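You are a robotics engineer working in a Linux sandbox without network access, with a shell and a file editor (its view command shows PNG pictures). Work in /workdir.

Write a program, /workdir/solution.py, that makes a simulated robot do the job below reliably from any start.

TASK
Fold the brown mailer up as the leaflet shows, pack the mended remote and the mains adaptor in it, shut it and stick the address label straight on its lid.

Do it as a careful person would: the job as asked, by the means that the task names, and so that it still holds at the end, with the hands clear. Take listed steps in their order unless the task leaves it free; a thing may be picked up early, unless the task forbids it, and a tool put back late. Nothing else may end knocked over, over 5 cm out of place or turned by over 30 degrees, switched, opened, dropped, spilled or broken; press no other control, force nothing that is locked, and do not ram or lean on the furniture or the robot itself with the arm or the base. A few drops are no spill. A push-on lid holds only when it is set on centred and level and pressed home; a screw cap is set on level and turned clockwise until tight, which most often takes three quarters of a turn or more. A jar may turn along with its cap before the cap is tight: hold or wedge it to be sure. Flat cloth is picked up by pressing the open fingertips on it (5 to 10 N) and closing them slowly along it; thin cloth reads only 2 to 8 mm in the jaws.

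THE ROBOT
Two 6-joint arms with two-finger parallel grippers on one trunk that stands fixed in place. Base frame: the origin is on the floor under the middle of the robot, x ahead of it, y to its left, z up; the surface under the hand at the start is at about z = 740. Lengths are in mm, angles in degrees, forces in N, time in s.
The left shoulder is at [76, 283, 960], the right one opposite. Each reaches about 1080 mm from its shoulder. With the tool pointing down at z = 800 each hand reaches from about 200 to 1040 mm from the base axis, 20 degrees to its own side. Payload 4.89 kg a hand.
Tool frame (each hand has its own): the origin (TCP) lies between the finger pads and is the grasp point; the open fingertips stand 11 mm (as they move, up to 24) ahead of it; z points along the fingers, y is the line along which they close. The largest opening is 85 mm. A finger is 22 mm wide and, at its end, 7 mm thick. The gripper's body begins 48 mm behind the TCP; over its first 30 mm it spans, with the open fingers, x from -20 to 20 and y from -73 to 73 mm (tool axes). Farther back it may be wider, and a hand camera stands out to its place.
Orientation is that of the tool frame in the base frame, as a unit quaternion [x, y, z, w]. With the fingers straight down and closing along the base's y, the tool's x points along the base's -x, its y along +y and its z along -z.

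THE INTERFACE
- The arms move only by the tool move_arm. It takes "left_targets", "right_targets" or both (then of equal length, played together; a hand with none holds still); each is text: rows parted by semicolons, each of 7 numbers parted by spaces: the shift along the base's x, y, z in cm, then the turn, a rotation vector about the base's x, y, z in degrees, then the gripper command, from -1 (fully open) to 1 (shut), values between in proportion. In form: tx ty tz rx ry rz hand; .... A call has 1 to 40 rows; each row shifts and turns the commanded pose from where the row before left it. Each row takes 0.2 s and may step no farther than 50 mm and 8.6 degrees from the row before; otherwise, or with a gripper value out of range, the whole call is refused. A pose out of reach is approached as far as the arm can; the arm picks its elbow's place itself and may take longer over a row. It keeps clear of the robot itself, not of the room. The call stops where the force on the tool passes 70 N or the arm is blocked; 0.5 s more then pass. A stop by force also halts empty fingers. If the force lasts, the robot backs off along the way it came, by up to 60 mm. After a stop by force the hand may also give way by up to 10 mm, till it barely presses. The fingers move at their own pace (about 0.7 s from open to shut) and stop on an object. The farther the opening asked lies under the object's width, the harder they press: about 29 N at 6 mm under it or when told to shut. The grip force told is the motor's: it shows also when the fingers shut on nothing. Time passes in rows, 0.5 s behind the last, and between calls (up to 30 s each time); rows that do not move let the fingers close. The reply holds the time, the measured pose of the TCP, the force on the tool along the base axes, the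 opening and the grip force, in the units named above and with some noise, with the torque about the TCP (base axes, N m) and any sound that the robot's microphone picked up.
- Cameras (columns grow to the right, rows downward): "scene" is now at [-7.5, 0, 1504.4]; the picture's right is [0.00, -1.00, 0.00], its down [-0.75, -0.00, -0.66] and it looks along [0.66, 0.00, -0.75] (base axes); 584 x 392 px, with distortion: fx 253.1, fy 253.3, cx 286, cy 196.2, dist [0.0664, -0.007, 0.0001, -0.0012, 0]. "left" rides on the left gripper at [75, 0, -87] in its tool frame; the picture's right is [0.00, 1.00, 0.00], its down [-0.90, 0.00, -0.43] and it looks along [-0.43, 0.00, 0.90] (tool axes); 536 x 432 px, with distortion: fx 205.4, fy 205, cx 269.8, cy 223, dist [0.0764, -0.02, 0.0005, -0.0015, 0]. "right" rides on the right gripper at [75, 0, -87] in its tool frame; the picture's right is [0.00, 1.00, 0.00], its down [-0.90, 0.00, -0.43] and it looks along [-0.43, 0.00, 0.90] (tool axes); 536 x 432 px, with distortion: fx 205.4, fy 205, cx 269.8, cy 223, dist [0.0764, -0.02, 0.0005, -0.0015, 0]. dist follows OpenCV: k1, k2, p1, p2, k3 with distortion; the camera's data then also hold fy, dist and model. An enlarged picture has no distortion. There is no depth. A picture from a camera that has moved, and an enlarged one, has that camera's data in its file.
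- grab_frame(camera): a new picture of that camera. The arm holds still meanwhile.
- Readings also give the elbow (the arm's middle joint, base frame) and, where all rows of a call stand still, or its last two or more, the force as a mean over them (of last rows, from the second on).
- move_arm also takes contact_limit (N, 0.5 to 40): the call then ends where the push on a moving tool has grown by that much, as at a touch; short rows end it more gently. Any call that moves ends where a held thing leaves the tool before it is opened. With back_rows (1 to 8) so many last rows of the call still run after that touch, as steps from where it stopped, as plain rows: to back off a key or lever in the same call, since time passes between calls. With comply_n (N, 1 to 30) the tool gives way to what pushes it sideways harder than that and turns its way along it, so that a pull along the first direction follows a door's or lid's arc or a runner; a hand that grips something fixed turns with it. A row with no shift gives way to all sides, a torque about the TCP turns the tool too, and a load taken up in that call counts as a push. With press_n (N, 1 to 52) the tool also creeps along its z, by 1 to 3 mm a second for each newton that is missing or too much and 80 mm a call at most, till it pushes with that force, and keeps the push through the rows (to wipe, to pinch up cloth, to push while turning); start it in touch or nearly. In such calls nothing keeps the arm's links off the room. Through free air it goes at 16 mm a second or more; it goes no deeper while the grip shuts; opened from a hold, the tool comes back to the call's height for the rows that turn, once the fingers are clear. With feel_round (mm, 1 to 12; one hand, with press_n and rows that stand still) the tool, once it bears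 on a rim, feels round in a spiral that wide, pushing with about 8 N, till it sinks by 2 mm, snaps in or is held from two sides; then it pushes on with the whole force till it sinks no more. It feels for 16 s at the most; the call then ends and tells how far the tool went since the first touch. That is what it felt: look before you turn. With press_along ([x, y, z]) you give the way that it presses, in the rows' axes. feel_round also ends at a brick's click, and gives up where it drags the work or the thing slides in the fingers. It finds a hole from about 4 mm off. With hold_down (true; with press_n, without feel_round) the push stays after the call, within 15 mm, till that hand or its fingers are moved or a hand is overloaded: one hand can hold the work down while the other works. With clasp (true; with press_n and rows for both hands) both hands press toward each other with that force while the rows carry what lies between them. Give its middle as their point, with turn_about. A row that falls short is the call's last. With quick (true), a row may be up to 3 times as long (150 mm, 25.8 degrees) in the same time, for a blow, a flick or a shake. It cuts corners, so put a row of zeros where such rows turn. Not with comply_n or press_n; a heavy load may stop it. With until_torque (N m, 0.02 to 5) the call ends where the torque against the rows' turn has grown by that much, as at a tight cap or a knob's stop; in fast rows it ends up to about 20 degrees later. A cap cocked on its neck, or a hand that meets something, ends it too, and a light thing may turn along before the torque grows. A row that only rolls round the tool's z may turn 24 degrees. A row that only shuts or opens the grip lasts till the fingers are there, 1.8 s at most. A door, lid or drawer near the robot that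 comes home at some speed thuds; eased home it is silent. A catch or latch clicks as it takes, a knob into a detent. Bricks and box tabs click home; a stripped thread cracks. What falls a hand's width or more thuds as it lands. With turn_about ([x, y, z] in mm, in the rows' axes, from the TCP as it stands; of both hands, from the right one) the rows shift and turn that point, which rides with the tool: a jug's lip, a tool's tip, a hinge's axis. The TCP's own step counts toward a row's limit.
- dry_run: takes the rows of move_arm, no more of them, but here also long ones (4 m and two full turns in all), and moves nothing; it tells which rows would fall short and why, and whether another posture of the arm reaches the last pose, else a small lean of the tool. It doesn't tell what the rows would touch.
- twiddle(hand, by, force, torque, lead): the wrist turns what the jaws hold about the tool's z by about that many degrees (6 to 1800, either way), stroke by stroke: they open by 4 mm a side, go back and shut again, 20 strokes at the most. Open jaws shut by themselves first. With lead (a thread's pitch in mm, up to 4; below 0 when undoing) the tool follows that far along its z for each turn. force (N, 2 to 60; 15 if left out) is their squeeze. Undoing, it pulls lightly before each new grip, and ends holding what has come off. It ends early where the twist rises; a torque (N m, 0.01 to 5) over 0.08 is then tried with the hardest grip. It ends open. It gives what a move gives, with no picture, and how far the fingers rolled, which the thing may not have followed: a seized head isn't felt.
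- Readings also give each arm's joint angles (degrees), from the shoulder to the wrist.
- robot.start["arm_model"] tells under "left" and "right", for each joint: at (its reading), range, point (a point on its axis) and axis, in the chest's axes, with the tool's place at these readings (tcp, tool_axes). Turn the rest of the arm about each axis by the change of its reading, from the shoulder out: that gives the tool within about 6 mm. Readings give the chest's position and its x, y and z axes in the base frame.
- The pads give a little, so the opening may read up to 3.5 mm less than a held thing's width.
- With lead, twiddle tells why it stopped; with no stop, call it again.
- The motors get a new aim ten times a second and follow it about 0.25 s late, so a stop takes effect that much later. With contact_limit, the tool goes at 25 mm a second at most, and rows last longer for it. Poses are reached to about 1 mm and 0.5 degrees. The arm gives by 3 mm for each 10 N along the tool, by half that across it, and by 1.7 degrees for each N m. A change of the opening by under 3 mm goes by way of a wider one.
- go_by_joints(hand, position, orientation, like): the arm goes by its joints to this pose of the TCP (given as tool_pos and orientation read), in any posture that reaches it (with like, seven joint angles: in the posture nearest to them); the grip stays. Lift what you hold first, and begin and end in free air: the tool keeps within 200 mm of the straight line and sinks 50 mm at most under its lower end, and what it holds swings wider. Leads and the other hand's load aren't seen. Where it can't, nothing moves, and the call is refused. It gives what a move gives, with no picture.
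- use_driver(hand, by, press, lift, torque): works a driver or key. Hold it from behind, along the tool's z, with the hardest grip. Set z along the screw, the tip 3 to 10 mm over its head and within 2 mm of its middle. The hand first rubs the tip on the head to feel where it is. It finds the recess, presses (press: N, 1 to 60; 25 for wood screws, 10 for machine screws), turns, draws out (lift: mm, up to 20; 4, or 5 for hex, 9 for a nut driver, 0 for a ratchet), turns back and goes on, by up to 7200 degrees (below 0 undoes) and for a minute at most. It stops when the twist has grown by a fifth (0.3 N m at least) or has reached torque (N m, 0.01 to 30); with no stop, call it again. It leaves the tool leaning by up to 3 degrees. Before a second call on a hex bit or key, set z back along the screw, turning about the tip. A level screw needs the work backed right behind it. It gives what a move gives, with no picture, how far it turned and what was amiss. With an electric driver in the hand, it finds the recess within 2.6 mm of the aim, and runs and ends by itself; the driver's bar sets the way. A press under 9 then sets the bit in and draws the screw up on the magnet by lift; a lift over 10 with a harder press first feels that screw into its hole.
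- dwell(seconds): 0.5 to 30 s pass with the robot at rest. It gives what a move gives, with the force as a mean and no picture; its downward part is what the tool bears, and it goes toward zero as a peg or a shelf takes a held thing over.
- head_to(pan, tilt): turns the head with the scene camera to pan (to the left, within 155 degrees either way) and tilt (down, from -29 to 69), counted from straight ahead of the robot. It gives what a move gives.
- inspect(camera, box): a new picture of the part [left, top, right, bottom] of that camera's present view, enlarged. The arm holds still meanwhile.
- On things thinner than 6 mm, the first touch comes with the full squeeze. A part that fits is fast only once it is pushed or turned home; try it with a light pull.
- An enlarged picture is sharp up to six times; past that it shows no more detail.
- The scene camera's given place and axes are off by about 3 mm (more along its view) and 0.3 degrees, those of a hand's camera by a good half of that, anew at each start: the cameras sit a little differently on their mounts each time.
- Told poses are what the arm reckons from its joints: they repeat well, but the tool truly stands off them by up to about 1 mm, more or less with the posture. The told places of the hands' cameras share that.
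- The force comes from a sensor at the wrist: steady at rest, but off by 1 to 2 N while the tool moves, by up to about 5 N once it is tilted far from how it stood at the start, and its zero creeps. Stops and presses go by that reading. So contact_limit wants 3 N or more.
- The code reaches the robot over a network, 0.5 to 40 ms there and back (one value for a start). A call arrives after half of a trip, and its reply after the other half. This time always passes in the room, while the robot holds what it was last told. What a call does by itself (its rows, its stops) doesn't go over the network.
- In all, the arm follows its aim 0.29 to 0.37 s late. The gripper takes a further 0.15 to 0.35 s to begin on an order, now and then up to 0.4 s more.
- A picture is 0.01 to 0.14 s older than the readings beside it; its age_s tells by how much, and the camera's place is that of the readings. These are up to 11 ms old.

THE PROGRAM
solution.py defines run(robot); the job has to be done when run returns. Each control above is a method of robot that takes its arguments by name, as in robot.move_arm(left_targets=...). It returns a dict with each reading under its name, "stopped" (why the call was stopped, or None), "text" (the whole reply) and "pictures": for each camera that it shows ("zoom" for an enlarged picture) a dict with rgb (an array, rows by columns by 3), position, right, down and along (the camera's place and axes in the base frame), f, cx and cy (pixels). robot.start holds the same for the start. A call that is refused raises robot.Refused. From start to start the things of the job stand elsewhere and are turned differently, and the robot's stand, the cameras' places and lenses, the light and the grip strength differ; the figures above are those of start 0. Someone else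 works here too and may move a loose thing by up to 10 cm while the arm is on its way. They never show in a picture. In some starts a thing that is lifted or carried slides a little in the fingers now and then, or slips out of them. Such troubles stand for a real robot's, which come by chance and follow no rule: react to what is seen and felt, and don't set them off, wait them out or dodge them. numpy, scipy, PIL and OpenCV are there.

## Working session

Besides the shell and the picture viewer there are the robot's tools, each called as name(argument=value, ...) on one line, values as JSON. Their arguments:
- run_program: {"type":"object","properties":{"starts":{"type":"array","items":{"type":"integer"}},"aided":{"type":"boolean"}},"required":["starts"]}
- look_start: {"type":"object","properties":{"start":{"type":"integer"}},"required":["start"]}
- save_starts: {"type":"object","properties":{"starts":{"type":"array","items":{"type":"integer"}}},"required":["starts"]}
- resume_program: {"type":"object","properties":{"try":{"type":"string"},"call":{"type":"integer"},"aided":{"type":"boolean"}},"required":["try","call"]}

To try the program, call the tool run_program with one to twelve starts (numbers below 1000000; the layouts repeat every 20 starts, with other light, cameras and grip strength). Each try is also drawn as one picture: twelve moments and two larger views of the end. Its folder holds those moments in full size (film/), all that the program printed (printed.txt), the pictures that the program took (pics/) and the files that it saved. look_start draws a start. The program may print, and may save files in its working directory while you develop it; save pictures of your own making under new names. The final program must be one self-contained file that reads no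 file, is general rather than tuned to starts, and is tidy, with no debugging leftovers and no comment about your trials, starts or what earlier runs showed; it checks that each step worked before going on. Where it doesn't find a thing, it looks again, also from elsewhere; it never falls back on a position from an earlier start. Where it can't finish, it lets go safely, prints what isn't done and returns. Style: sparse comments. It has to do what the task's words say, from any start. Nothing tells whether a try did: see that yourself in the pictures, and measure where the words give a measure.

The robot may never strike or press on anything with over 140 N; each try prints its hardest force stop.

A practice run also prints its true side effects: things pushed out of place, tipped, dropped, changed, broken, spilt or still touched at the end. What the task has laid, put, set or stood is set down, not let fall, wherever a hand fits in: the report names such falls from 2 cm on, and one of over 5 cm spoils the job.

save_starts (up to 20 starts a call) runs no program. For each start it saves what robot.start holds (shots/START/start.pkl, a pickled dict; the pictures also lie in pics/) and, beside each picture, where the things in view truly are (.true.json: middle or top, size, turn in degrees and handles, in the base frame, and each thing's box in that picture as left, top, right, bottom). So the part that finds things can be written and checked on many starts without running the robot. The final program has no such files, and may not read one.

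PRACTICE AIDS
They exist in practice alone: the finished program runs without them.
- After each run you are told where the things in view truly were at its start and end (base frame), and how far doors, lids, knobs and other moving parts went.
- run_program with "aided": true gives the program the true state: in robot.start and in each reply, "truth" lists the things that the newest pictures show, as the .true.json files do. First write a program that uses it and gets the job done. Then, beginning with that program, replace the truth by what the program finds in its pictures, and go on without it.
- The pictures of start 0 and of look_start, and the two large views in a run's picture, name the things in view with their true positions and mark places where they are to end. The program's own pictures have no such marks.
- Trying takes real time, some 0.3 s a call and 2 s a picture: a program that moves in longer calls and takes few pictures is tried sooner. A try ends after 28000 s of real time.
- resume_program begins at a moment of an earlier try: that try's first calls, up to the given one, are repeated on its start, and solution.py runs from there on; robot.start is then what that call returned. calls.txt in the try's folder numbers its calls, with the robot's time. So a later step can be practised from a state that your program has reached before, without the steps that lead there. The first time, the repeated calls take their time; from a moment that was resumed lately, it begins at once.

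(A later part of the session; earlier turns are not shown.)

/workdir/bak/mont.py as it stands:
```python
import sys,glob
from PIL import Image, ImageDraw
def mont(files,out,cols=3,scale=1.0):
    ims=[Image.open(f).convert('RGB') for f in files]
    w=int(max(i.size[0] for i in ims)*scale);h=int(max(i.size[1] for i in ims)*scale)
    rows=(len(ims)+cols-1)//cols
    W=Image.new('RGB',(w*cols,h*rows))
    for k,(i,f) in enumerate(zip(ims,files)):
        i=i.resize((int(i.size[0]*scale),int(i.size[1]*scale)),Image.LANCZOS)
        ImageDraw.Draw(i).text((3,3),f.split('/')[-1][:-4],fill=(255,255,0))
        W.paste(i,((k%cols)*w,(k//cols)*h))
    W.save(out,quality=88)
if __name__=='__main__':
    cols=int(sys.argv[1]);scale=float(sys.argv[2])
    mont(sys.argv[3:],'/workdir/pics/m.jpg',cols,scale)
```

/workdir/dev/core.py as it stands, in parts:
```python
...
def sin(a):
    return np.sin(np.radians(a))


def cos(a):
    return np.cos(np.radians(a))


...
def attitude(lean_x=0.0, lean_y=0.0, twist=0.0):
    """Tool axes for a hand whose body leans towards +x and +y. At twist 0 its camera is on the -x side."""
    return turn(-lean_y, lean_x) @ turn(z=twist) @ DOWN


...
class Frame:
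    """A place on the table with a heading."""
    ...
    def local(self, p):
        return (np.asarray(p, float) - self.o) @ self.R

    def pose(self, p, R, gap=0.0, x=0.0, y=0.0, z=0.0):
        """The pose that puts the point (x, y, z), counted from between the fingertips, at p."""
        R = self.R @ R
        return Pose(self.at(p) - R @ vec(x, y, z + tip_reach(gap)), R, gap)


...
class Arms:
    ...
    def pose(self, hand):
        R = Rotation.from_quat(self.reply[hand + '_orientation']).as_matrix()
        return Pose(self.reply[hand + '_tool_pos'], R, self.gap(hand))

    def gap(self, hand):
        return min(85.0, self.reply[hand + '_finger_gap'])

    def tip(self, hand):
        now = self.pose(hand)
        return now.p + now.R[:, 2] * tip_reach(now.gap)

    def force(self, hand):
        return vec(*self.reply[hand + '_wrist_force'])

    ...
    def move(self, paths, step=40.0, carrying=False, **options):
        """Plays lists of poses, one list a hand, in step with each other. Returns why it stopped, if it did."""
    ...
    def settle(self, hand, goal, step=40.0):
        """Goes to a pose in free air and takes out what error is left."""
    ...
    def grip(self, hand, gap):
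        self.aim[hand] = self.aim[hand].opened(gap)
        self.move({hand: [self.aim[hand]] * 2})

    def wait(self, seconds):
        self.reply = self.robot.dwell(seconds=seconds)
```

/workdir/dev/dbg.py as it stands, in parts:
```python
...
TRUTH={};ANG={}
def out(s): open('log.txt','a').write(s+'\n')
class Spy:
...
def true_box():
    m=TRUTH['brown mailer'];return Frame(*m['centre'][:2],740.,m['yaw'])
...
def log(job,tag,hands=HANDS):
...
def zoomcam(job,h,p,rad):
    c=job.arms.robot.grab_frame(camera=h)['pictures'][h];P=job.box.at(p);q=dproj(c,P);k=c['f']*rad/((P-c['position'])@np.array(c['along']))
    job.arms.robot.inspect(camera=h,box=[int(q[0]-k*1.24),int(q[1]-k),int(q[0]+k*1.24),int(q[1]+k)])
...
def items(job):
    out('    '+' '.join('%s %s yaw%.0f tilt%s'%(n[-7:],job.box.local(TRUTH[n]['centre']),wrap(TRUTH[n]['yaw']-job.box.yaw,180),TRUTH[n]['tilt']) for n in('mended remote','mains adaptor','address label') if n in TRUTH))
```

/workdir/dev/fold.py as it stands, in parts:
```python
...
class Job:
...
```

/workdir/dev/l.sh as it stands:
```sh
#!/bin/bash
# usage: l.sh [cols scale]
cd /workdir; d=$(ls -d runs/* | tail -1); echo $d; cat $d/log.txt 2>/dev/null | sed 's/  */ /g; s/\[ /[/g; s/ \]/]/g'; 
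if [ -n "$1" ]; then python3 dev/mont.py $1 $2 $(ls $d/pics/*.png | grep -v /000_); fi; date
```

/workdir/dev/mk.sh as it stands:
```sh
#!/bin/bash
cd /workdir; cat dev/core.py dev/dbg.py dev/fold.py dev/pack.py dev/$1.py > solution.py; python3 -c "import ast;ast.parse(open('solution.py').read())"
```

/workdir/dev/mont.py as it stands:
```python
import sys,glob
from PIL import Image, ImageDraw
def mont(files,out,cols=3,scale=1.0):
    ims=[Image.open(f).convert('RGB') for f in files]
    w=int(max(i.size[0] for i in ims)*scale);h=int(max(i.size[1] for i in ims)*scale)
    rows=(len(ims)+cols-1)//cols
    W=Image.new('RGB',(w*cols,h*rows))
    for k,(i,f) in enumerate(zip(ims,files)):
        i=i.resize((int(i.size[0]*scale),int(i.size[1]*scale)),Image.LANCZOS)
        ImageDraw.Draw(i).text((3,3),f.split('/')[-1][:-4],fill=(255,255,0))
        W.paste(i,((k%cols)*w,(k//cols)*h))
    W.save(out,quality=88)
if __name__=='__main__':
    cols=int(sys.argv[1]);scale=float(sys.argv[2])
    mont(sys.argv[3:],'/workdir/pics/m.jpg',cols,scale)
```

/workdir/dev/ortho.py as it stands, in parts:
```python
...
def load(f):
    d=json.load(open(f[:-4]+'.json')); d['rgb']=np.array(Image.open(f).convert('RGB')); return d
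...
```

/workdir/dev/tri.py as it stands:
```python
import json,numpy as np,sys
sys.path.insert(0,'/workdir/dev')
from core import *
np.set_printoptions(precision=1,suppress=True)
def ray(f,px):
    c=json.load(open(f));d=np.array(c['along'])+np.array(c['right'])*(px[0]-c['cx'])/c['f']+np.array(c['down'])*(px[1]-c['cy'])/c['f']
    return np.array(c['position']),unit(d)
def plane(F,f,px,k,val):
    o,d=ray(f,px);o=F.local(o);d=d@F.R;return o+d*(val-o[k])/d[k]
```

```bash
cd /workdir; python3 - <<'E'
import sys;sys.path.insert(0,'dev')
from tri import *
F=Frame(665,-315,740,-101)
f='runs/041_start0/pics/360_zoom.json'
for n,p in dict(labFR=(355,98),labBR=(233,52),labFL=(361,459)).items(): print(n,plane(F,f,np.array(p)/1.2,2,75.2))
for n,p in dict(barTop=(314,64),barBot=(323,66),barBack=(300,62)).items(): print(n,[plane(F,f,np.array(p)/1.2,0,u) for u in(49,50,51)])
E
```

```text
labFR [ 46.9 -45.3  75.2]
labBR [45.4 54.1 75.2]
labFL [-46.9 -45.4  75.2]
barTop [array([49. , -8.3, 70.5]), array([ 50. , -15.4,  73.1]), array([ 51. , -22.4,  75.7])]
barBot [array([ 49. , -12.7,  69.8]), array([ 50. , -19.5,  72.4]), array([ 51. , -26.4,  75. ])]
barBack [array([49. , -3.3, 72.5]), array([ 50. , -10.5,  75. ]), array([ 51. , -17.8,  77.5])]
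```

```bash
cd /workdir; cat > dev/e10.py <<'E'
def run(robot):
    job=Job(Spy(robot));a=job.arms
    a.robot.grab_frame(camera='scene');job.box=b=true_box()
    a.aim['left'].gap=0;a.aim['right'].gap=26
    L=Frame(665,-315,740,-101);job.box=L
    def P(v,w,tilt,gap): return L.pose((0,v,w),attitude(0,tilt-90,180),gap)
    def lab():
        t=TRUTH['address label'];f=TRUTH['label feeder'];out('    label %s tilt %d z%s feeder %s tilt %d'%(L.local(t['centre']),t['tilt'],t['foot_top_z'],L.local(f['centre']),f['tilt']))
    a.settle('right',P(-70,77,8,16));log(job,'pre',['right'])
    a.settle('right',P(-35,75,8,16),10);log(job,'in',['right'])
    a.grip('right',0);log(job,'pinch',['right']);zoomcam(job,'right',(0,-20,75),70);lab()
    for v,w,t in ((-38,75.5,8),(-42,76,8),(-48,77,8),(-60,79,8),(-80,82,8),(-110,86,8),(-130,110,8)):
        a.move({'right':P(v,w,t,0)},3,carrying=True);log(job,'peel',['right']);lab()
        if v in(-48,-80,-130): zoomcam(job,'right',(0,v+20,w),70)
E
dev/mk.sh e10
```

```text
(no output)
```

resume_program(try="041_start0", call=310, aided=true)

```text
start 0: the program ran to its end; ended at 661 s after 21 calls; force stops 0; side effects: px label is still touched; picture: runs/042_start0/film.png
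truly, at the start (base frame, mm): brown mailer middle [606.0, 53.0, 741.0], turned -104.0 degrees; mended remote middle [622.0, 327.0, 748.0], turned -84.0 degrees; brown mailer inside top [610.0, 52.0, 743.0], turned -104.0 degrees; mains adaptor middle [760.0, 282.0, 751.0], turned -24.0 degrees; address label middle [665.0, -315.0, 815.0], turned -101.0 degrees; brown mailer right inner wall middle [556.0, -146.0, 741.0], turned to 0.0 degrees (shut 90.0, open 0.0); brown mailer right wall top middle [565.0, -111.0, 741.0], turned to 0.0 degrees (shut 90.0, open 0.0); brown mailer right outer wall middle [573.0, -77.0, 741.0], turned to -0.0 degrees (shut 90.0, open 0.0); brown mailer right back ear middle [663.0, -89.0, 741.0], turned to 0.0 degrees (shut 90.0, open 0.0); label feeder middle [701.0, -322.0, 777.0], turned -101.0 degrees; brown mailer right front ear middle [488.0, -45.0, 741.0], turned to -0.0 degrees (shut 90.0, open 0.0); brown mailer right lid wing middle [755.0, -101.0, 741.0], turned to 0.0 degrees (shut 90.0, open 0.0); brown mailer left front ear middle [548.0, 195.0, 741.0], turned to -0.0 degrees (shut 90.0, open 0.0); brown mailer left inner wall middle [655.0, 252.0, 741.0], turned to 0.0 degrees (shut 90.0, open 0.0); brown mailer back wall middle [695.0, 31.0, 741.0], turned to -0.0 degrees (shut 90.0, open 0.0); brown mailer left wall top middle [647.0, 217.0, 741.0], turned to 0.0 degrees (shut 90.0, open 0.0)
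truly, at the end (base frame, mm): address label middle [611.0, -301.0, 831.0], turned -104.0 degrees; label feeder middle [645.0, -310.0, 781.0], turned -104.0 degrees; mast saddle middle [605.0, -480.0, 748.0], turned 0.0 degrees; brown mailer right wall top middle [567.0, -53.0, 807.0], turned to 88.5 degrees (shut 90.0, open 0.0); brown mailer right outer wall middle [566.0, -57.0, 774.0], turned to 89.6 degrees (shut 90.0, open 0.0); brown mailer right lid wing middle [570.0, -45.0, 780.0], turned to 90.5 degrees (shut 90.0, open 0.0); brown mailer right front ear middle [532.0, -46.0, 775.0], turned to 89.5 degrees (shut 90.0, open 0.0); brown mailer left wall top middle [610.0, 137.0, 806.0], turned to 92.2 degrees (shut 90.0, open 0.0); brown mailer left outer wall middle [610.0, 141.0, 774.0], turned to 89.6 degrees (shut 90.0, open 0.0); brown mailer left front ear middle [575.0, 145.0, 775.0], turned to 89.5 degrees (shut 90.0, open 0.0); brown mailer left inner wall middle [609.0, 134.0, 774.0], turned to 87.1 degrees (shut 90.0, open 0.0); brown mailer left lid wing middle [608.0, 128.0, 780.0], turned to 93.2 degrees (shut 90.0, open 0.0); mast strap middle [755.0, -480.0, 747.0], turned 0.0 degrees; folded dipole middle [685.0, -545.0, 758.0], turned -90.0 degrees; brown mailer lid middle [589.0, 42.0, 804.0], turned to 91.1 degrees (shut 90.0, open 0.0); brown mailer back wall middle [645.0, 29.0, 774.0], turned to 91.2 degrees (shut 90.0, open 0.0)
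truly, parts that move: brown mailer right inner wall turns from 90 (shut) to 0 (open) degrees: 0 at the start, 0 to 90.8 on the way, 90.8 at the end; brown mailer right wall top turns from 90 (shut) to 0 (open) degrees: 0 at the start, 0 to 88.5 on the way, 88.5 at the end; brown mailer right outer wall turns from 90 (shut) to 0 (open) degrees: -0 at the start, -0 to 89.6 on the way, 89.6 at the end; brown mailer right back ear turns from 90 (shut) to 0 (open) degrees: 0 at the start, 0 to 0 on the way, 0 at the end; brown mailer right front ear turns from 90 (shut) to 0 (open) degrees: -0 at the start, -0 to 89.5 on the way, 89.5 at the end; brown mailer right lid wing turns from 90 (shut) to 0 (open) degrees: 0 at the start, 0 to 90.5 on the way, 90.5 at the end; brown mailer left front ear turns from 90 (shut) to 0 (open) degrees: -0 at the start, -0 to 89.5 on the way, 89.5 at the end; brown mailer left inner wall turns from 90 (shut) to 0 (open) degrees: 0 at the start, 0 to 87.1 on the way, 87.1 at the end
```

```bash
cd /workdir; dev/l.sh | cut -c1-130; python3 dev/mont.py 4 0.9 $(ls -d runs/* | tail -1)/pics/*zoom.png
```

```text
runs/042_start0
 !#2 right hand out of reach, approached as far as the arm can: row 3 (row 3: joint 4 at its end (1 is at the shoulder); short by 
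 !#3 right hand out of reach, approached as far as the arm can: row 1 (row 1: joint 4 at its end (1 is at the shoulder); short by 
pre #3 t647 r[-1.2 -72.6 80.3] F[5 0 0] g16.1 box[-335.7 -143.7]-2/0 LLidw=93 LWt=92 LfE=90 LiW=87 Lid=91 LoW=90 RLidw=90 RWt=88 R
in #5 t650 r[0.7 -35.8 75.] F[5 0 0] g16.1 box[-335.7 -143.7]-2/0 
pinch #6 t651 r[0.7 -36.1 77.5] F[6 2 5] g0.7 box[-335.7 -143.7]-2/0 
 label [0. 0. 76.] tilt 0 z[814.0, 818.0] feeder [0. 36.7 37.] tilt 0
peel #9 t652 r[0.7 -36.1 77.5] F[8 7 5] g0.7 box[-335.7 -143.7]-2/0 
 label [0. 0. 76.] tilt 0 z[814.0, 818.0] feeder [0. 36.7 37.] tilt 0
peel #10 t653 r[0.9 -36.1 77.7] F[7 15 4] g0.7 box[-335.7 -143.7]-2/0 
 label [0. 0. 76.] tilt 0 z[814.0, 819.0] feeder [0. 36.7 37.] tilt 0
 !#11 right hand out of reach, approached as far as the arm can: row 2 (row 2: joint 4 at its end (1 is at the shoulder); short by
peel #11 t654 r[1. -37.7 77.6] F[8 15 3] g0.7 box[-335.7 -143.7]-2/0 
 label [0.4 -2. 76.] tilt 1 z[813.0, 819.0] feeder [0. 36.7 39.] tilt 1
 !#14 right hand out of reach, approached as far as the arm can: row 5 (row 5: joint 4 at its end (1 is at the shoulder); short by
peel #14 t655 r[-0.6 -46.8 78.9] F[8 13 -1] box[-335.7 -143.7]-2/0 
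 label [-1. -10.4 77.] tilt 0 z[814.0, 820.0] feeder [-0.1 26.5 37.] tilt 0
 !#15 right hand out of reach, approached as far as the arm can: row 4 (row 4: joint 4 at its end (1 is at the shoulder); short by
peel #15 t657 r[-2.2 -55.3 79.5] F[9 10 -2] box[-335.7 -143.7]-2/0 
 label [-2.5 -18.8 78.] tilt 0 z[814.0, 821.0] feeder [-0.5 18.2 37.] tilt 0
 !#18 right hand out of reach, approached as far as the arm can: row 5 (row 5: joint 4 at its end (1 is at the shoulder); short by
peel #18 t658 r[-3.5 -64.4 80.7] F[6 11 -6] g0.7 box[-335.7 -143.7]-2/0 
 label [-2.7 -28. 78.] tilt 0 z[814.0, 822.0] feeder [-0.7 9. 37.] tilt 0
peel #19 t661 r[-4.5 -85.4 101.7] F[4 4 -15] g3.9 box[-335.7 -143.7]-2/0 
 label [-3.4 -55.7 91.] tilt 3 z[818.0, 845.0] feeder [-1.1 -20.6 41.] tilt 3
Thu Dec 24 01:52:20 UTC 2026
```

View /workdir/pics/m.jpg

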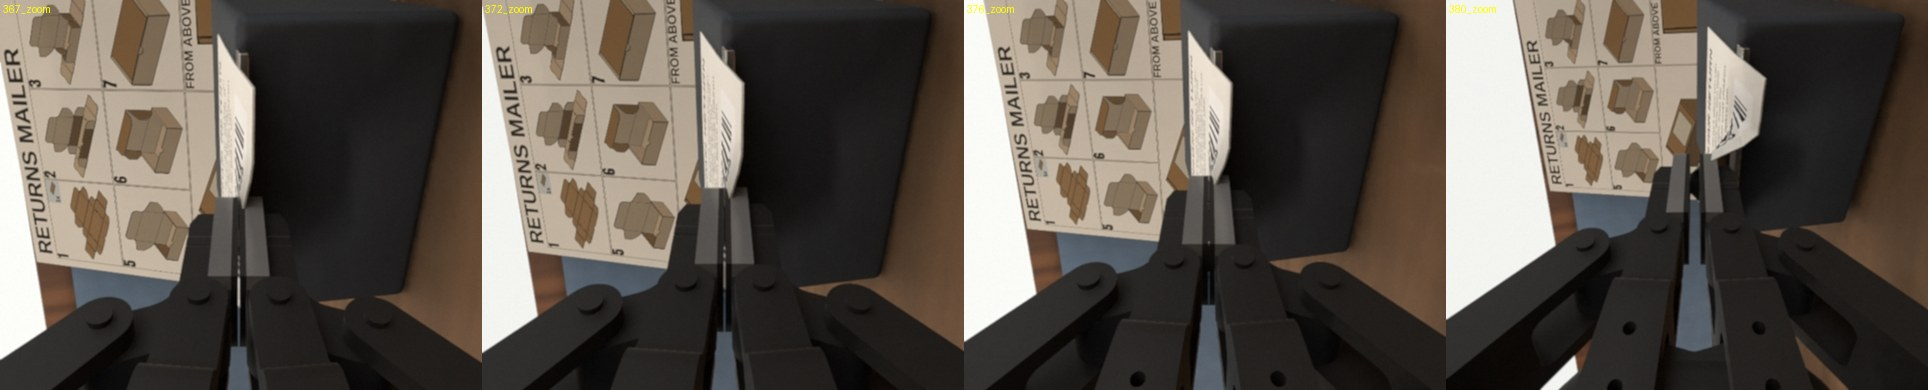

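```bash
cd /workdir; python3 - <<'E'
import pickle
s=pickle.load(open('shots/0/start.pkl','rb'))
print([j['range'] for j in s['arm_model']['right']['joints']] if 'joints' in s['arm_model']['right'] else s['arm_model']['right'])
E
grep -m1 -o 'short by.*' runs/042_start0/log.txt
cat > dev/e10.py <<'E'
def run(robot):
    job=Job(Spy(robot));a=job.arms
    a.robot.grab_frame(camera='scene');job.box=b=true_box()
    a.aim['left'].gap=0;a.aim['right'].gap=26
    L=Frame(665,-315,740,-101);job.box=L
    def P(v,w,tilt,gap): return L.pose((0,v,w),attitude(0,tilt-90,180),gap)
    def lab():
        t=TRUTH['address label'];f=TRUTH['label feeder'];out('    label %s tilt %d z%s feeder %s tilt %d'%(L.local(t['centre']),t['tilt'],t['foot_top_z'],L.local(f['centre']),f['tilt']))
    a.settle('right',P(-35,77,20,20),10);log(job,'in',['right'])
    a.grip('right',0);log(job,'pinch',['right']);zoomcam(job,'right',(0,-20,75),50);lab()
    for v,w,t in ((-32,82,35),(-27,86,55),(-20,88,75),(-13,88,90),(-5,92,90),(10,100,90),(30,112,90),(60,130,90),(80,150,90),(80,190,90)):
        a.move({'right':P(v,w,t,0)},3,carrying=True);log(job,'peel',['right']);lab()
        if v in(-13,10,60) or w==190: zoomcam(job,'right',(0,v,w-20),70)
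E
dev/mk.sh e10
```

```text
{'at': [12.66, 14.64, 0.0, 97.11, 111.8, 89.93, 12.66], 'range': [[-170.0, 170.0], [-95.0, 112.0], [0.0, 0.0], [2.0, 164.0], [-66.0, 273.0], [-170.0, 170.0], [-175.0, 175.0]], 'point': [[60.0, -420.0, 0.0], [29.8, -285.4, 0.0], [29.8, -285.4, 0.0], [163.3, -389.6, 411.2], [518.5, -309.9, 266.0], [490.7, -185.9, 266.0], [588.4, -163.9, 166.0]], 'axis': [[0.0, 0.0, 1.0], [-0.2191, 0.9757, 0.0], [0.0, 0.0, 0.0], [-0.2191, 0.9757, 0.0], [0.2191, -0.9757, 0.0], [-0.9757, -0.2191, -0.0009], [0.0007, 0.0014, -1.0]], 'slides': [False, False, False, False, False, False, False], 'tcp': [588.5, -163.7, 24.0], 'tool_axes': [[-1.0, 0.0002, -0.0007], [0.0002, 1.0, 0.0014], [0.0007, 0.0014, -1.0]]}
short by 5.0 mm and 4.0 degrees)
```

resume_program(try="041_start0", call=310, aided=true)

```text
start 0: the program ran to its end; ended at 671 s after 23 calls; force stops 0; side effects: px label feed tipped; px label is still touched; picture: runs/043_start0/film.png
truly, at the start (base frame, mm): brown mailer middle [606.0, 53.0, 741.0], turned -104.0 degrees; mended remote middle [622.0, 327.0, 748.0], turned -84.0 degrees; brown mailer inside top [610.0, 52.0, 743.0], turned -104.0 degrees; mains adaptor middle [760.0, 282.0, 751.0], turned -24.0 degrees; address label middle [665.0, -315.0, 815.0], turned -101.0 degrees; brown mailer right inner wall middle [556.0, -146.0, 741.0], turned to 0.0 degrees (shut 90.0, open 0.0); brown mailer right wall top middle [565.0, -111.0, 741.0], turned to 0.0 degrees (shut 90.0, open 0.0); brown mailer right outer wall middle [573.0, -77.0, 741.0], turned to -0.0 degrees (shut 90.0, open 0.0); brown mailer right back ear middle [663.0, -89.0, 741.0], turned to 0.0 degrees (shut 90.0, open 0.0); label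 feeder middle [701.0, -322.0, 777.0], turned -101.0 degrees; brown mailer right front ear middle [488.0, -45.0, 741.0], turned to -0.0 degrees (shut 90.0, open 0.0); brown mailer right lid wing middle [755.0, -101.0, 741.0], turned to 0.0 degrees (shut 90.0, open 0.0); brown mailer left front ear middle [548.0, 195.0, 741.0], turned to -0.0 degrees (shut 90.0, open 0.0); brown mailer left inner wall middle [655.0, 252.0, 741.0], turned to 0.0 degrees (shut 90.0, open 0.0); brown mailer back wall middle [695.0, 31.0, 741.0], turned to -0.0 degrees (shut 90.0, open 0.0); brown mailer left wall top middle [647.0, 217.0, 741.0], turned to 0.0 degrees (shut 90.0, open 0.0)
truly, at the end (base frame, mm): brown mailer middle [588.0, 42.0, 741.0], turned -103.0 degrees; address label middle [752.0, -332.0, 895.0], turned -101.0 degrees; label feeder middle [740.0, -330.0, 841.0], turned -101.0 degrees; leaflet middle [955.0, -329.0, 882.0], turned -93.0 degrees; mast strap middle [755.0, -480.0, 747.0], turned 0.0 degrees; brown mailer left wall top middle [610.0, 137.0, 806.0], turned to 92.2 degrees (shut 90.0, open 0.0); brown mailer left outer wall middle [610.0, 141.0, 774.0], turned to 89.6 degrees (shut 90.0, open 0.0); brown mailer left front ear middle [575.0, 145.0, 775.0], turned to 89.5 degrees (shut 90.0, open 0.0); brown mailer left inner wall middle [609.0, 134.0, 774.0], turned to 87.1 degrees (shut 90.0, open 0.0); brown mailer left lid wing middle [608.0, 128.0, 780.0], turned to 93.2 degrees (shut 90.0, open 0.0); mast saddle middle [605.0, -480.0, 748.0], turned 0.0 degrees; folded dipole middle [685.0, -545.0, 758.0], turned -90.0 degrees; brown mailer lid middle [589.0, 42.0, 804.0], turned to 91.1 degrees (shut 90.0, open 0.0); flat reflector middle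 [685.0, -605.0, 750.0], turned -90.0 degrees; brown mailer back wall middle [645.0, 29.0, 774.0], turned to 91.2 degrees (shut 90.0, open 0.0); brown mailer right wall top middle [567.0, -53.0, 807.0], turned to 88.5 degrees (shut 90.0, open 0.0)
truly, parts that move: brown mailer right inner wall turns from 90 (shut) to 0 (open) degrees: 0 at the start, 0 to 90.8 on the way, 90.8 at the end; brown mailer right wall top turns from 90 (shut) to 0 (open) degrees: 0 at the start, 0 to 88.5 on the way, 88.5 at the end; brown mailer right outer wall turns from 90 (shut) to 0 (open) degrees: -0 at the start, -0 to 89.6 on the way, 89.6 at the end; brown mailer right back ear turns from 90 (shut) to 0 (open) degrees: 0 at the start, 0 to 0 on the way, 0 at the end; brown mailer right front ear turns from 90 (shut) to 0 (open) degrees: -0 at the start, -0 to 89.5 on the way, 89.5 at the end; brown mailer right lid wing turns from 90 (shut) to 0 (open) degrees: 0 at the start, 0 to 90.5 on the way, 90.5 at the end; brown mailer left front ear turns from 90 (shut) to 0 (open) degrees: -0 at the start, -0 to 89.5 on the way, 89.5 at the end; brown mailer left inner wall turns from 90 (shut) to 0 (open) degrees: 0 at the start, 0 to 87.1 on the way, 87.1 at the end
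```

```bash
cd /workdir; dev/l.sh | cut -c1-130; python3 dev/mont.py 5 0.7 $(ls -d runs/* | tail -1)/pics/*zoom.png
```

```text
runs/043_start0
in #2 t648 r[-0.1 -35.5 77.3] F[4 0 -1] g20.5 box[-335.7 -143.7]-2/0 LLidw=93 LWt=92 LfE=90 LiW=87 Lid=91 LoW=90 RLidw=90 RWt=88 R
pinch #3 t650 r[-0.1 -35. 80.5] F[4 2 6] g1.2 box[-335.7 -143.7]-2/0 
 label [0. 0. 79.] tilt 0 z[814.0, 823.0] feeder [0. 36.7 37.] tilt 0
peel #6 t651 r[0.1 -32.4 86.4] F[3 -1 6] g0.7 box[-335.7 -143.7]-2/0 
 label [0. 0. 83.] tilt 0 z[814.0, 832.0] feeder [0. 36.7 37.] tilt 0
peel #7 t653 r[0.1 -27.7 91.8] F[3 -3 11] g0.7 box[-335.7 -143.7]-2/0 
 label [0. 0. 87.] tilt 0 z[814.0, 840.0] feeder [0. 36.7 37.] tilt 0
peel #8 t655 r[-0. -20.2 95.4] F[2 -5 17] box[-335.7 -143.7]-2/0 
 label [0. 0. 90.] tilt 0 z[814.0, 845.0] feeder [0. 36.7 37.] tilt 0
peel #9 t656 r[-0.2 -13.8 95.7] F[0 -7 19] g0.7 box[-335.7 -143.7]-2/0 
 label [0. 0. 90.] tilt 0 z[814.0, 846.0] feeder [-0.2 37.7 37.] tilt 0
peel #12 t658 r[-0.2 -7.6 94.9] F[1 -7 7] g2.8 box[-335.7 -143.7]-2/0 
 label [0. 0. 90.] tilt 0 z[814.0, 845.0] feeder [-0.2 37.7 37.] tilt 0
peel #13 t659 r[-0.1 4.9 97.7] F[1 -14 -1] g5.5 box[-335.7 -143.7]-2/0 
 label [0. 5.1 92.] tilt 3 z[818.0, 847.0] feeder [-0.6 39.6 41.] tilt 3
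peel #16 t662 r[-0.1 25.2 111.4] F[1 -14 4] g7.6 box[-335.7 -143.7]-2/0 
 label [0.1 20.4 102.] tilt 13 z[824.0, 859.0] feeder [-0.1 47.9 50.] tilt 13
peel #17 t664 r[-0.1 57.9 132.1] F[1 -8 7] g7.6 box[-335.7 -143.7]-2/0 
 label [-0.3 48.8 114.] tilt 29 z[830.0, 878.0] feeder [-0.1 63.2 62.] tilt 29
peel #20 t667 r[-0. 80.6 151.3] F[-1 -3 3] g3.2 box[-335.7 -143.7]-2/0 
 label [-0.6 76.3 123.] tilt 43 z[829.0, 897.0] feeder [0. 78.4 68.] tilt 43
peel #21 t671 r[0.9 81. 190.7] F[0 0 -21] box[-335.7 -143.7]-2/0 fW=85
 label [0.1 88.6 155.] tilt 57 z[854.0, 937.0] feeder [0.2 77.5 101.] tilt 57
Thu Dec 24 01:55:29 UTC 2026
```

View /workdir/pics/m.jpg

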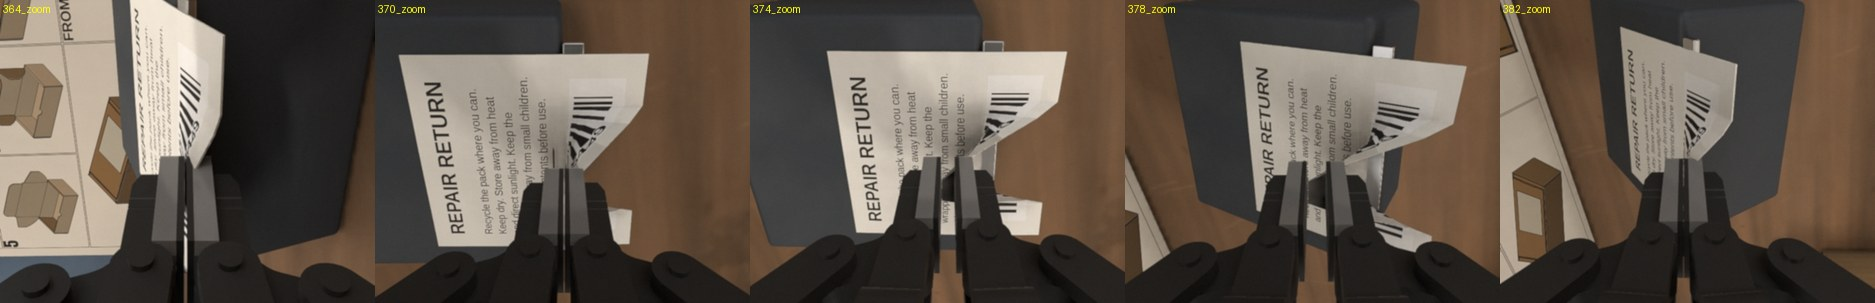

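```bash
cd /workdir; cat > dev/e10.py <<'E'
def run(robot):
    job=Job(Spy(robot));a=job.arms
    a.robot.grab_frame(camera='scene');job.box=b=true_box()
    a.aim['left'].gap=0;a.aim['right'].gap=26
    L=Frame(665,-315,740,-101);job.box=L
    def P(u,r,tilt,gap): return L.pose((u,-15.3-r*cos(tilt),75.2+r*sin(tilt)),attitude(0,tilt-90,180),gap)
    def lab(tag):
        t=TRUTH['address label'];f=TRUTH['label feeder'];out('%s tip%s F%s g%.1f label %s tilt %d z%s feeder %s tilt %d'%(tag,L.local(a.tip('right')),a.force('right')@L.R,a.gap('right'),L.local(t['centre']),t['tilt'],t['foot_top_z'],L.local(f['centre']),f['tilt']))
    for u in (0,33):
        a.settle('right',[P(u,45,20,30),P(u,20,20,30)],10);lab('in')
        a.grip('right',0);lab('pinch')
        a.move({'right':[P(u,20,t,0) for t in range(25,91,5)]},3);lab('turned')
        for r in (21,22,23.5,25):
            a.move({'right':[P(u,r,90,0)]*4},3);lab('r%s'%r)
        a.wait(5);lab('wait')
        if TRUTH['label feeder']['tilt']==0 and abs(a.force('right')[2])<5: break
        a.move({'right':[P(u,20,t,0) for t in range(90,19,-5)]},3);a.grip('right',30);a.move({'right':P(u,45,20,30)},5);lab('off');zoomcam(job,'right',(0,-20,75),70)
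    zoomcam(job,'right',(0,-20,75),70)
E
dev/mk.sh e10
```

```text
(no output)
```

resume_program(try="041_start0", call=310, aided=true)

```text
start 0: the program ran to its end; ended at 699 s after 25 calls; force stops 0; side effects: px label is still touched; picture: runs/044_start0/film.png
truly, at the start (base frame, mm): brown mailer middle [606.0, 53.0, 741.0], turned -104.0 degrees; mended remote middle [622.0, 327.0, 748.0], turned -84.0 degrees; brown mailer inside top [610.0, 52.0, 743.0], turned -104.0 degrees; mains adaptor middle [760.0, 282.0, 751.0], turned -24.0 degrees; address label middle [665.0, -315.0, 815.0], turned -101.0 degrees; brown mailer right inner wall middle [556.0, -146.0, 741.0], turned to 0.0 degrees (shut 90.0, open 0.0); brown mailer right wall top middle [565.0, -111.0, 741.0], turned to 0.0 degrees (shut 90.0, open 0.0); brown mailer right outer wall middle [573.0, -77.0, 741.0], turned to -0.0 degrees (shut 90.0, open 0.0); brown mailer right back ear middle [663.0, -89.0, 741.0], turned to 0.0 degrees (shut 90.0, open 0.0); label feeder middle [701.0, -322.0, 777.0], turned -101.0 degrees; brown mailer right front ear middle [488.0, -45.0, 741.0], turned to -0.0 degrees (shut 90.0, open 0.0); brown mailer right lid wing middle [755.0, -101.0, 741.0], turned to 0.0 degrees (shut 90.0, open 0.0); brown mailer left front ear middle [548.0, 195.0, 741.0], turned to -0.0 degrees (shut 90.0, open 0.0); brown mailer left inner wall middle [655.0, 252.0, 741.0], turned to 0.0 degrees (shut 90.0, open 0.0); brown mailer back wall middle [695.0, 31.0, 741.0], turned to -0.0 degrees (shut 90.0, open 0.0); brown mailer left wall top middle [647.0, 217.0, 741.0], turned to 0.0 degrees (shut 90.0, open 0.0)
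truly, at the end (base frame, mm): address label middle [668.0, -314.0, 834.0], turned -101.0 degrees; label feeder middle [701.0, -322.0, 777.0], turned -101.0 degrees; mast saddle middle [605.0, -480.0, 748.0], turned 0.0 degrees; mast strap middle [755.0, -480.0, 747.0], turned 0.0 degrees; folded dipole middle [685.0, -545.0, 758.0], turned -90.0 degrees; brown mailer left wall top middle [610.0, 137.0, 806.0], turned to 92.2 degrees (shut 90.0, open 0.0); brown mailer left outer wall middle [610.0, 141.0, 774.0], turned to 89.6 degrees (shut 90.0, open 0.0); brown mailer left front ear middle [575.0, 145.0, 775.0], turned to 89.5 degrees (shut 90.0, open 0.0); brown mailer left inner wall middle [609.0, 134.0, 774.0], turned to 87.1 degrees (shut 90.0, open 0.0); brown mailer left lid wing middle [608.0, 128.0, 780.0], turned to 93.2 degrees (shut 90.0, open 0.0); flat reflector middle [685.0, -605.0, 750.0], turned -90.0 degrees; leaflet middle [955.0, -329.0, 882.0], turned -93.0 degrees; brown mailer right wall top middle [567.0, -53.0, 807.0], turned to 88.5 degrees (shut 90.0, open 0.0); brown mailer right outer wall middle [566.0, -57.0, 774.0], turned to 89.6 degrees (shut 90.0, open 0.0); brown mailer right lid wing middle [570.0, -45.0, 780.0], turned to 90.5 degrees (shut 90.0, open 0.0); brown mailer right front ear middle [532.0, -46.0, 775.0], turned to 89.5 degrees (shut 90.0, open 0.0)
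truly, parts that move: brown mailer right inner wall turns from 90 (shut) to 0 (open) degrees: 0 at the start, 0 to 90.8 on the way, 90.8 at the end; brown mailer right wall top turns from 90 (shut) to 0 (open) degrees: 0 at the start, 0 to 88.5 on the way, 88.5 at the end; brown mailer right outer wall turns from 90 (shut) to 0 (open) degrees: -0 at the start, -0 to 89.6 on the way, 89.6 at the end; brown mailer right back ear turns from 90 (shut) to 0 (open) degrees: 0 at the start, 0 to 0 on the way, 0 at the end; brown mailer right front ear turns from 90 (shut) to 0 (open) degrees: -0 at the start, -0 to 89.5 on the way, 89.5 at the end; brown mailer right lid wing turns from 90 (shut) to 0 (open) degrees: 0 at the start, 0 to 90.5 on the way, 90.5 at the end; brown mailer left front ear turns from 90 (shut) to 0 (open) degrees: -0 at the start, -0 to 89.5 on the way, 89.5 at the end; brown mailer left inner wall turns from 90 (shut) to 0 (open) degrees: 0 at the start, 0 to 87.1 on the way, 87.1 at the end
```

```bash
cd /workdir; dev/l.sh | cut -c1-150; python3 dev/mont.py 5 0.8 $(ls -d runs/* | tail -1)/pics/*zoom.png
```

```text
runs/044_start0
in tip[-0.6 -33.9 81.6] F[4.8 0.1 -0.6] g29.9 label [0. 0. 75.] tilt 0 z[814.0, 816.0] feeder [0. 36.7 37.] tilt 0
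pinch tip[-0.3 -33.2 82.] F[4.1 0.4 0.8] g0.5 label [0. 0. 80.] tilt 0 z[814.0, 826.0] feeder [0. 36.7 37.] tilt 0
turned tip[0. -15.4 95.] F[1.3 -1. -0.1] g0.5 label [0. 0. 90.] tilt 0 z[814.0, 846.0] feeder [0. 36.7 37.] tilt 0
r21 tip[0. -15.4 95.] F[0.5 -0.4 -3.3] g0.5 label [0. 0. 90.] tilt 0 z[814.0, 846.0] feeder [0. 36.7 37.] tilt 0
r22 tip[0.1 -15.4 95.1] F[0.4 -0.4 -6.2] g0.5 label [0. 0. 90.] tilt 0 z[814.0, 846.0] feeder [0. 36.7 37.] tilt 0
r23.5 tip[-0. -15.4 95.2] F[0.2 0. -8.9] g0.5 label [0. 0. 90.] tilt 0 z[814.0, 846.0] feeder [0. 36.7 37.] tilt 0
r25 tip[-0.1 -15. 96.5] F[-0.9 1.6 -12.] g0.5 label [-0.2 1. 92.] tilt 1 z[815.0, 848.0] feeder [-0.2 37.7 38.] tilt 1
wait tip[0.1 -15.2 96.8] F[-0.1 1.5 -10.7] g0.5 label [0. 0. 92.] tilt 1 z[816.0, 848.0] feeder [0. 36.7 38.] tilt 1
off tip[-0.2 -57.2 90.7] F[4.5 -0. -0.2] g29.9 label [0. 0. 75.] tilt 0 z[814.0, 816.0] feeder [0. 36.7 37.] tilt 0
in tip[33.2 -34.3 82.1] F[4.6 -0. -0.2] g29.9 label [0. 0. 75.] tilt 0 z[814.0, 816.0] feeder [0. 36.7 37.] tilt 0
pinch tip[33.2 -33.6 82.2] F[4.8 0. 0.2] g0.5 label [0. 0. 80.] tilt 0 z[814.0, 826.0] feeder [0. 36.7 37.] tilt 0
turned tip[33.7 -15.8 95.1] F[3.6 -1.5 -2.5] g0.5 label [-0.4 2. 90.] tilt 0 z[814.0, 847.0] feeder [0. 36.7 37.] tilt 0
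r21 tip[33.4 -15.7 96.1] F[3.6 -1.2 -0.2] g0.5 label [-1.6 2.8 91.] tilt 2 z[814.0, 848.0] feeder [0. 36.7 37.] tilt 0
r22 tip[33.2 -15.6 97.3] F[1.1 -0.5 -0.6] g0.5 label [-1.6 2.8 92.] tilt 4 z[814.0, 849.0] feeder [0. 36.7 37.] tilt 0
r23.5 tip[33.3 -15.7 98.9] F[0.8 -0.7 -0.4] g0.5 label [-1.6 2.8 93.] tilt 7 z[814.0, 851.0] feeder [0. 36.7 37.] tilt 0
r25 tip[33. -15.5 101.] F[-0.1 -0.6 -0.1] g0.5 label [-1.6 2.8 94.] tilt 11 z[814.0, 853.0] feeder [0. 36.7 37.] tilt 0
wait tip[33. -15.5 101.] F[-0.5 -0.3 -0.2] g0.5 label [-1.6 2.8 94.] tilt 10 z[814.0, 853.0] feeder [0. 36.7 37.] tilt 0
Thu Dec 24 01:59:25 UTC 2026
```

View /workdir/pics/m.jpg

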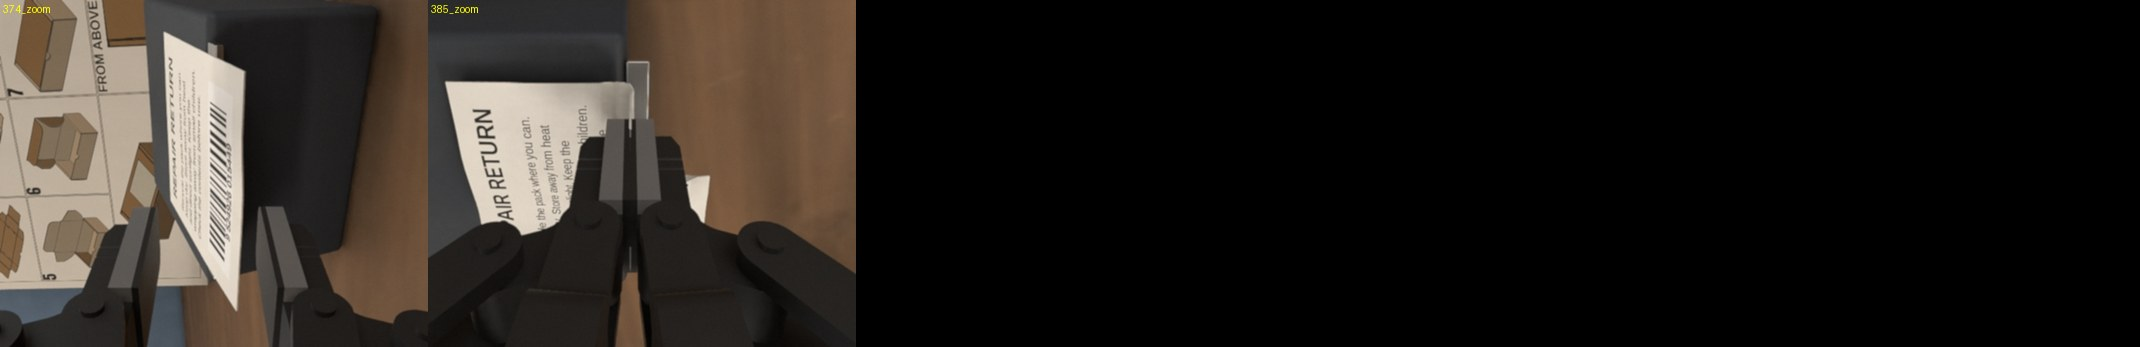

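```bash
cd /workdir; cat > dev/e10.py <<'E'
def run(robot):
    job=Job(Spy(robot));a=job.arms
    a.aim['left'].gap=0;a.aim['right'].gap=0
    L=Frame(665,-315,740,-101);job.box=L
    def P(u,r,tilt,gap): return L.pose((u,-15.3-r*cos(tilt),75.2+r*sin(tilt)),attitude(0,tilt-90,180),gap)
    def lab(tag):
        t=TRUTH['address label'];f=TRUTH['label feeder'];out('%s tip%s F%s g%.1f label %s yaw %d tilt %d z%s feeder %s tilt %d'%(tag,L.local(a.tip('right')),a.force('right')@L.R,a.gap('right'),L.local(t['centre']),t['yaw'],t['tilt'],t['foot_top_z'],L.local(f['centre']),f['tilt']))
    a.move({'left':L.pose((-170,-60,110),attitude(-60,-15,90))})
    for r in (30,36,44,55,70,90,120):
        a.move({'right':[P(33,r,90,0)]},3);lab('r%s'%r)
        if r in(44,70,120): zoomcam(job,'left',(10,0,50+r*.7),70)
    zoomcam(job,'right',(10,0,150),70)
    for t in (60,30,15):
        a.move({'right':L.pose((33,-35,195),attitude(0,t-90,180))},10);lab('t%s'%t);zoomcam(job,'left',(10,0,170),70)
    zoomcam(job,'right',(10,0,185),70)
E
dev/mk.sh e10; tail -4 runs/044_start0/calls.txt
```

```text
332 693.1 s move_arm
333 698.6 s dwell
334 698.6 s grab_frame
335 698.6 s inspect
```

resume_program(try="044_start0", call=333, aided=true)

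```text
start 0: the program ran to its end; ended at 717 s after 27 calls; force stops 0; side effects: px label is still touched; picture: runs/045_start0/film.png
truly, at the start (base frame, mm): brown mailer middle [606.0, 53.0, 741.0], turned -104.0 degrees; mended remote middle [622.0, 327.0, 748.0], turned -84.0 degrees; brown mailer inside top [610.0, 52.0, 743.0], turned -104.0 degrees; mains adaptor middle [760.0, 282.0, 751.0], turned -24.0 degrees; address label middle [665.0, -315.0, 815.0], turned -101.0 degrees; brown mailer right inner wall middle [556.0, -146.0, 741.0], turned to 0.0 degrees (shut 90.0, open 0.0); brown mailer right wall top middle [565.0, -111.0, 741.0], turned to 0.0 degrees (shut 90.0, open 0.0); brown mailer right outer wall middle [573.0, -77.0, 741.0], turned to -0.0 degrees (shut 90.0, open 0.0); brown mailer right back ear middle [663.0, -89.0, 741.0], turned to 0.0 degrees (shut 90.0, open 0.0); label feeder middle [701.0, -322.0, 777.0], turned -101.0 degrees; brown mailer right front ear middle [488.0, -45.0, 741.0], turned to -0.0 degrees (shut 90.0, open 0.0); brown mailer right lid wing middle [755.0, -101.0, 741.0], turned to 0.0 degrees (shut 90.0, open 0.0); brown mailer left front ear middle [548.0, 195.0, 741.0], turned to -0.0 degrees (shut 90.0, open 0.0); brown mailer left inner wall middle [655.0, 252.0, 741.0], turned to 0.0 degrees (shut 90.0, open 0.0); brown mailer back wall middle [695.0, 31.0, 741.0], turned to -0.0 degrees (shut 90.0, open 0.0); brown mailer left wall top middle [647.0, 217.0, 741.0], turned to 0.0 degrees (shut 90.0, open 0.0)
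truly, at the end (base frame, mm): address label middle [658.0, -314.0, 916.0], turned -98.0 degrees; brown mailer right wall top middle [567.0, -53.0, 807.0], turned to 88.5 degrees (shut 90.0, open 0.0); brown mailer right outer wall middle [566.0, -57.0, 774.0], turned to 89.6 degrees (shut 90.0, open 0.0); brown mailer right lid wing middle [570.0, -45.0, 780.0], turned to 90.5 degrees (shut 90.0, open 0.0); brown mailer right inner wall middle [568.0, -50.0, 775.0], turned to 90.8 degrees (shut 90.0, open 0.0); brown mailer back wall middle [645.0, 29.0, 774.0], turned to 91.2 degrees (shut 90.0, open 0.0); brown mailer lid middle [589.0, 42.0, 804.0], turned to 91.1 degrees (shut 90.0, open 0.0); label feeder middle [701.0, -322.0, 777.0], turned -101.0 degrees; brown mailer tuck flap middle [533.0, 54.0, 773.0], turned to 88.4 degrees (shut 90.0, open 0.0); brown mailer front wall middle [528.0, 55.0, 774.0], turned to 84.9 degrees (shut 90.0, open 0.0); mast saddle middle [605.0, -480.0, 748.0], turned 0.0 degrees; mast strap middle [755.0, -480.0, 747.0], turned 0.0 degrees; folded dipole middle [685.0, -545.0, 758.0], turned -90.0 degrees; flat reflector middle [685.0, -605.0, 750.0], turned -90.0 degrees; leaflet middle [955.0, -329.0, 882.0], turned -93.0 degrees; wing nut middle [570.0, -685.0, 751.0], turned 0.0 degrees
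truly, parts that move: brown mailer right inner wall turns from 90 (shut) to 0 (open) degrees: 0 at the start, 0 to 90.8 on the way, 90.8 at the end; brown mailer right wall top turns from 90 (shut) to 0 (open) degrees: 0 at the start, 0 to 88.5 on the way, 88.5 at the end; brown mailer right outer wall turns from 90 (shut) to 0 (open) degrees: -0 at the start, -0 to 89.6 on the way, 89.6 at the end; brown mailer right back ear turns from 90 (shut) to 0 (open) degrees: 0 at the start, 0 to 0 on the way, 0 at the end; brown mailer right front ear turns from 90 (shut) to 0 (open) degrees: -0 at the start, -0 to 89.5 on the way, 89.5 at the end; brown mailer right lid wing turns from 90 (shut) to 0 (open) degrees: 0 at the start, 0 to 90.5 on the way, 90.5 at the end; brown mailer left front ear turns from 90 (shut) to 0 (open) degrees: -0 at the start, -0 to 89.5 on the way, 89.5 at the end; brown mailer left inner wall turns from 90 (shut) to 0 (open) degrees: 0 at the start, 0 to 87.1 on the way, 87.1 at the end
```

```bash
cd /workdir; dev/l.sh | cut -c1-160; python3 dev/mont.py 4 0.8 $(ls -d runs/* | tail -1)/pics/*zoom.png
```

```text
runs/045_start0
r30 tip[33.7 -15. 105.] F[0.2 -0.3 -0.5] g0.5 label [-0.6 2.9 96.] yaw -101 tilt 17 z[815.0, 857.0] feeder [0. 36.7 37.] tilt 0
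r36 tip[32.9 -14.1 111.] F[0.2 1. -0.7] g0.5 label [-1.7 3.7 99.] yaw -102 tilt 22 z[815.0, 863.0] feeder [0. 36.7 37.] tilt 0
r44 tip[33.1 -14.9 119.1] F[0.6 0.2 -0.3] g0.5 label [-1.6 2.8 103.] yaw -102 tilt 30 z[815.0, 871.0] feeder [0. 36.7 37.] tilt 0
r55 tip[32.9 -15. 130.6] F[0.5 -0.1 -0.6] g0.5 label [-1.4 1.8 109.] yaw -102 tilt 41 z[815.0, 882.0] feeder [0. 36.7 37.] tilt 0
r70 tip[33.4 -14.8 145.5] F[-0. 0.1 -0.8] g0.5 label [-1.8 -1.4 116.] yaw -102 tilt 62 z[815.0, 897.0] feeder [0. 36.7 37.] tilt 0
r90 tip[33.1 -14.8 165.8] F[-0.5 0.5 -0.6] g0.5 label [-0.1 -15.3 131.] yaw -101 tilt 90 z[823.0, 918.0] feeder [0. 36.7 37.] tilt 0
r120 tip[32.9 -14.6 195.1] F[-0.2 0.5 0.2] g0.5 label [-0.3 -14.3 160.] yaw -101 tilt 90 z[853.0, 947.0] feeder [0. 36.7 37.] tilt 0
t60 tip[33.5 -34.4 195.2] F[1.9 0.4 -1.9] g0.5 label [0.3 -22.4 162.] yaw -98 tilt 67 z[859.0, 946.0] feeder [0. 36.7 37.] tilt 0
t30 tip[33.1 -35.1 196.] F[3.3 0.2 -1.3] g0.5 label [0.3 -12.2 171.] yaw -98 tilt 44 z[876.0, 946.0] feeder [0. 36.7 37.] tilt 0
t15 tip[32.9 -35.1 195.6] F[5.4 0.6 -0.2] g0.5 label [0.4 -7.1 177.] yaw -98 tilt 33 z[888.0, 945.0] feeder [0. 36.7 37.] tilt 0
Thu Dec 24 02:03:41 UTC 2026
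```

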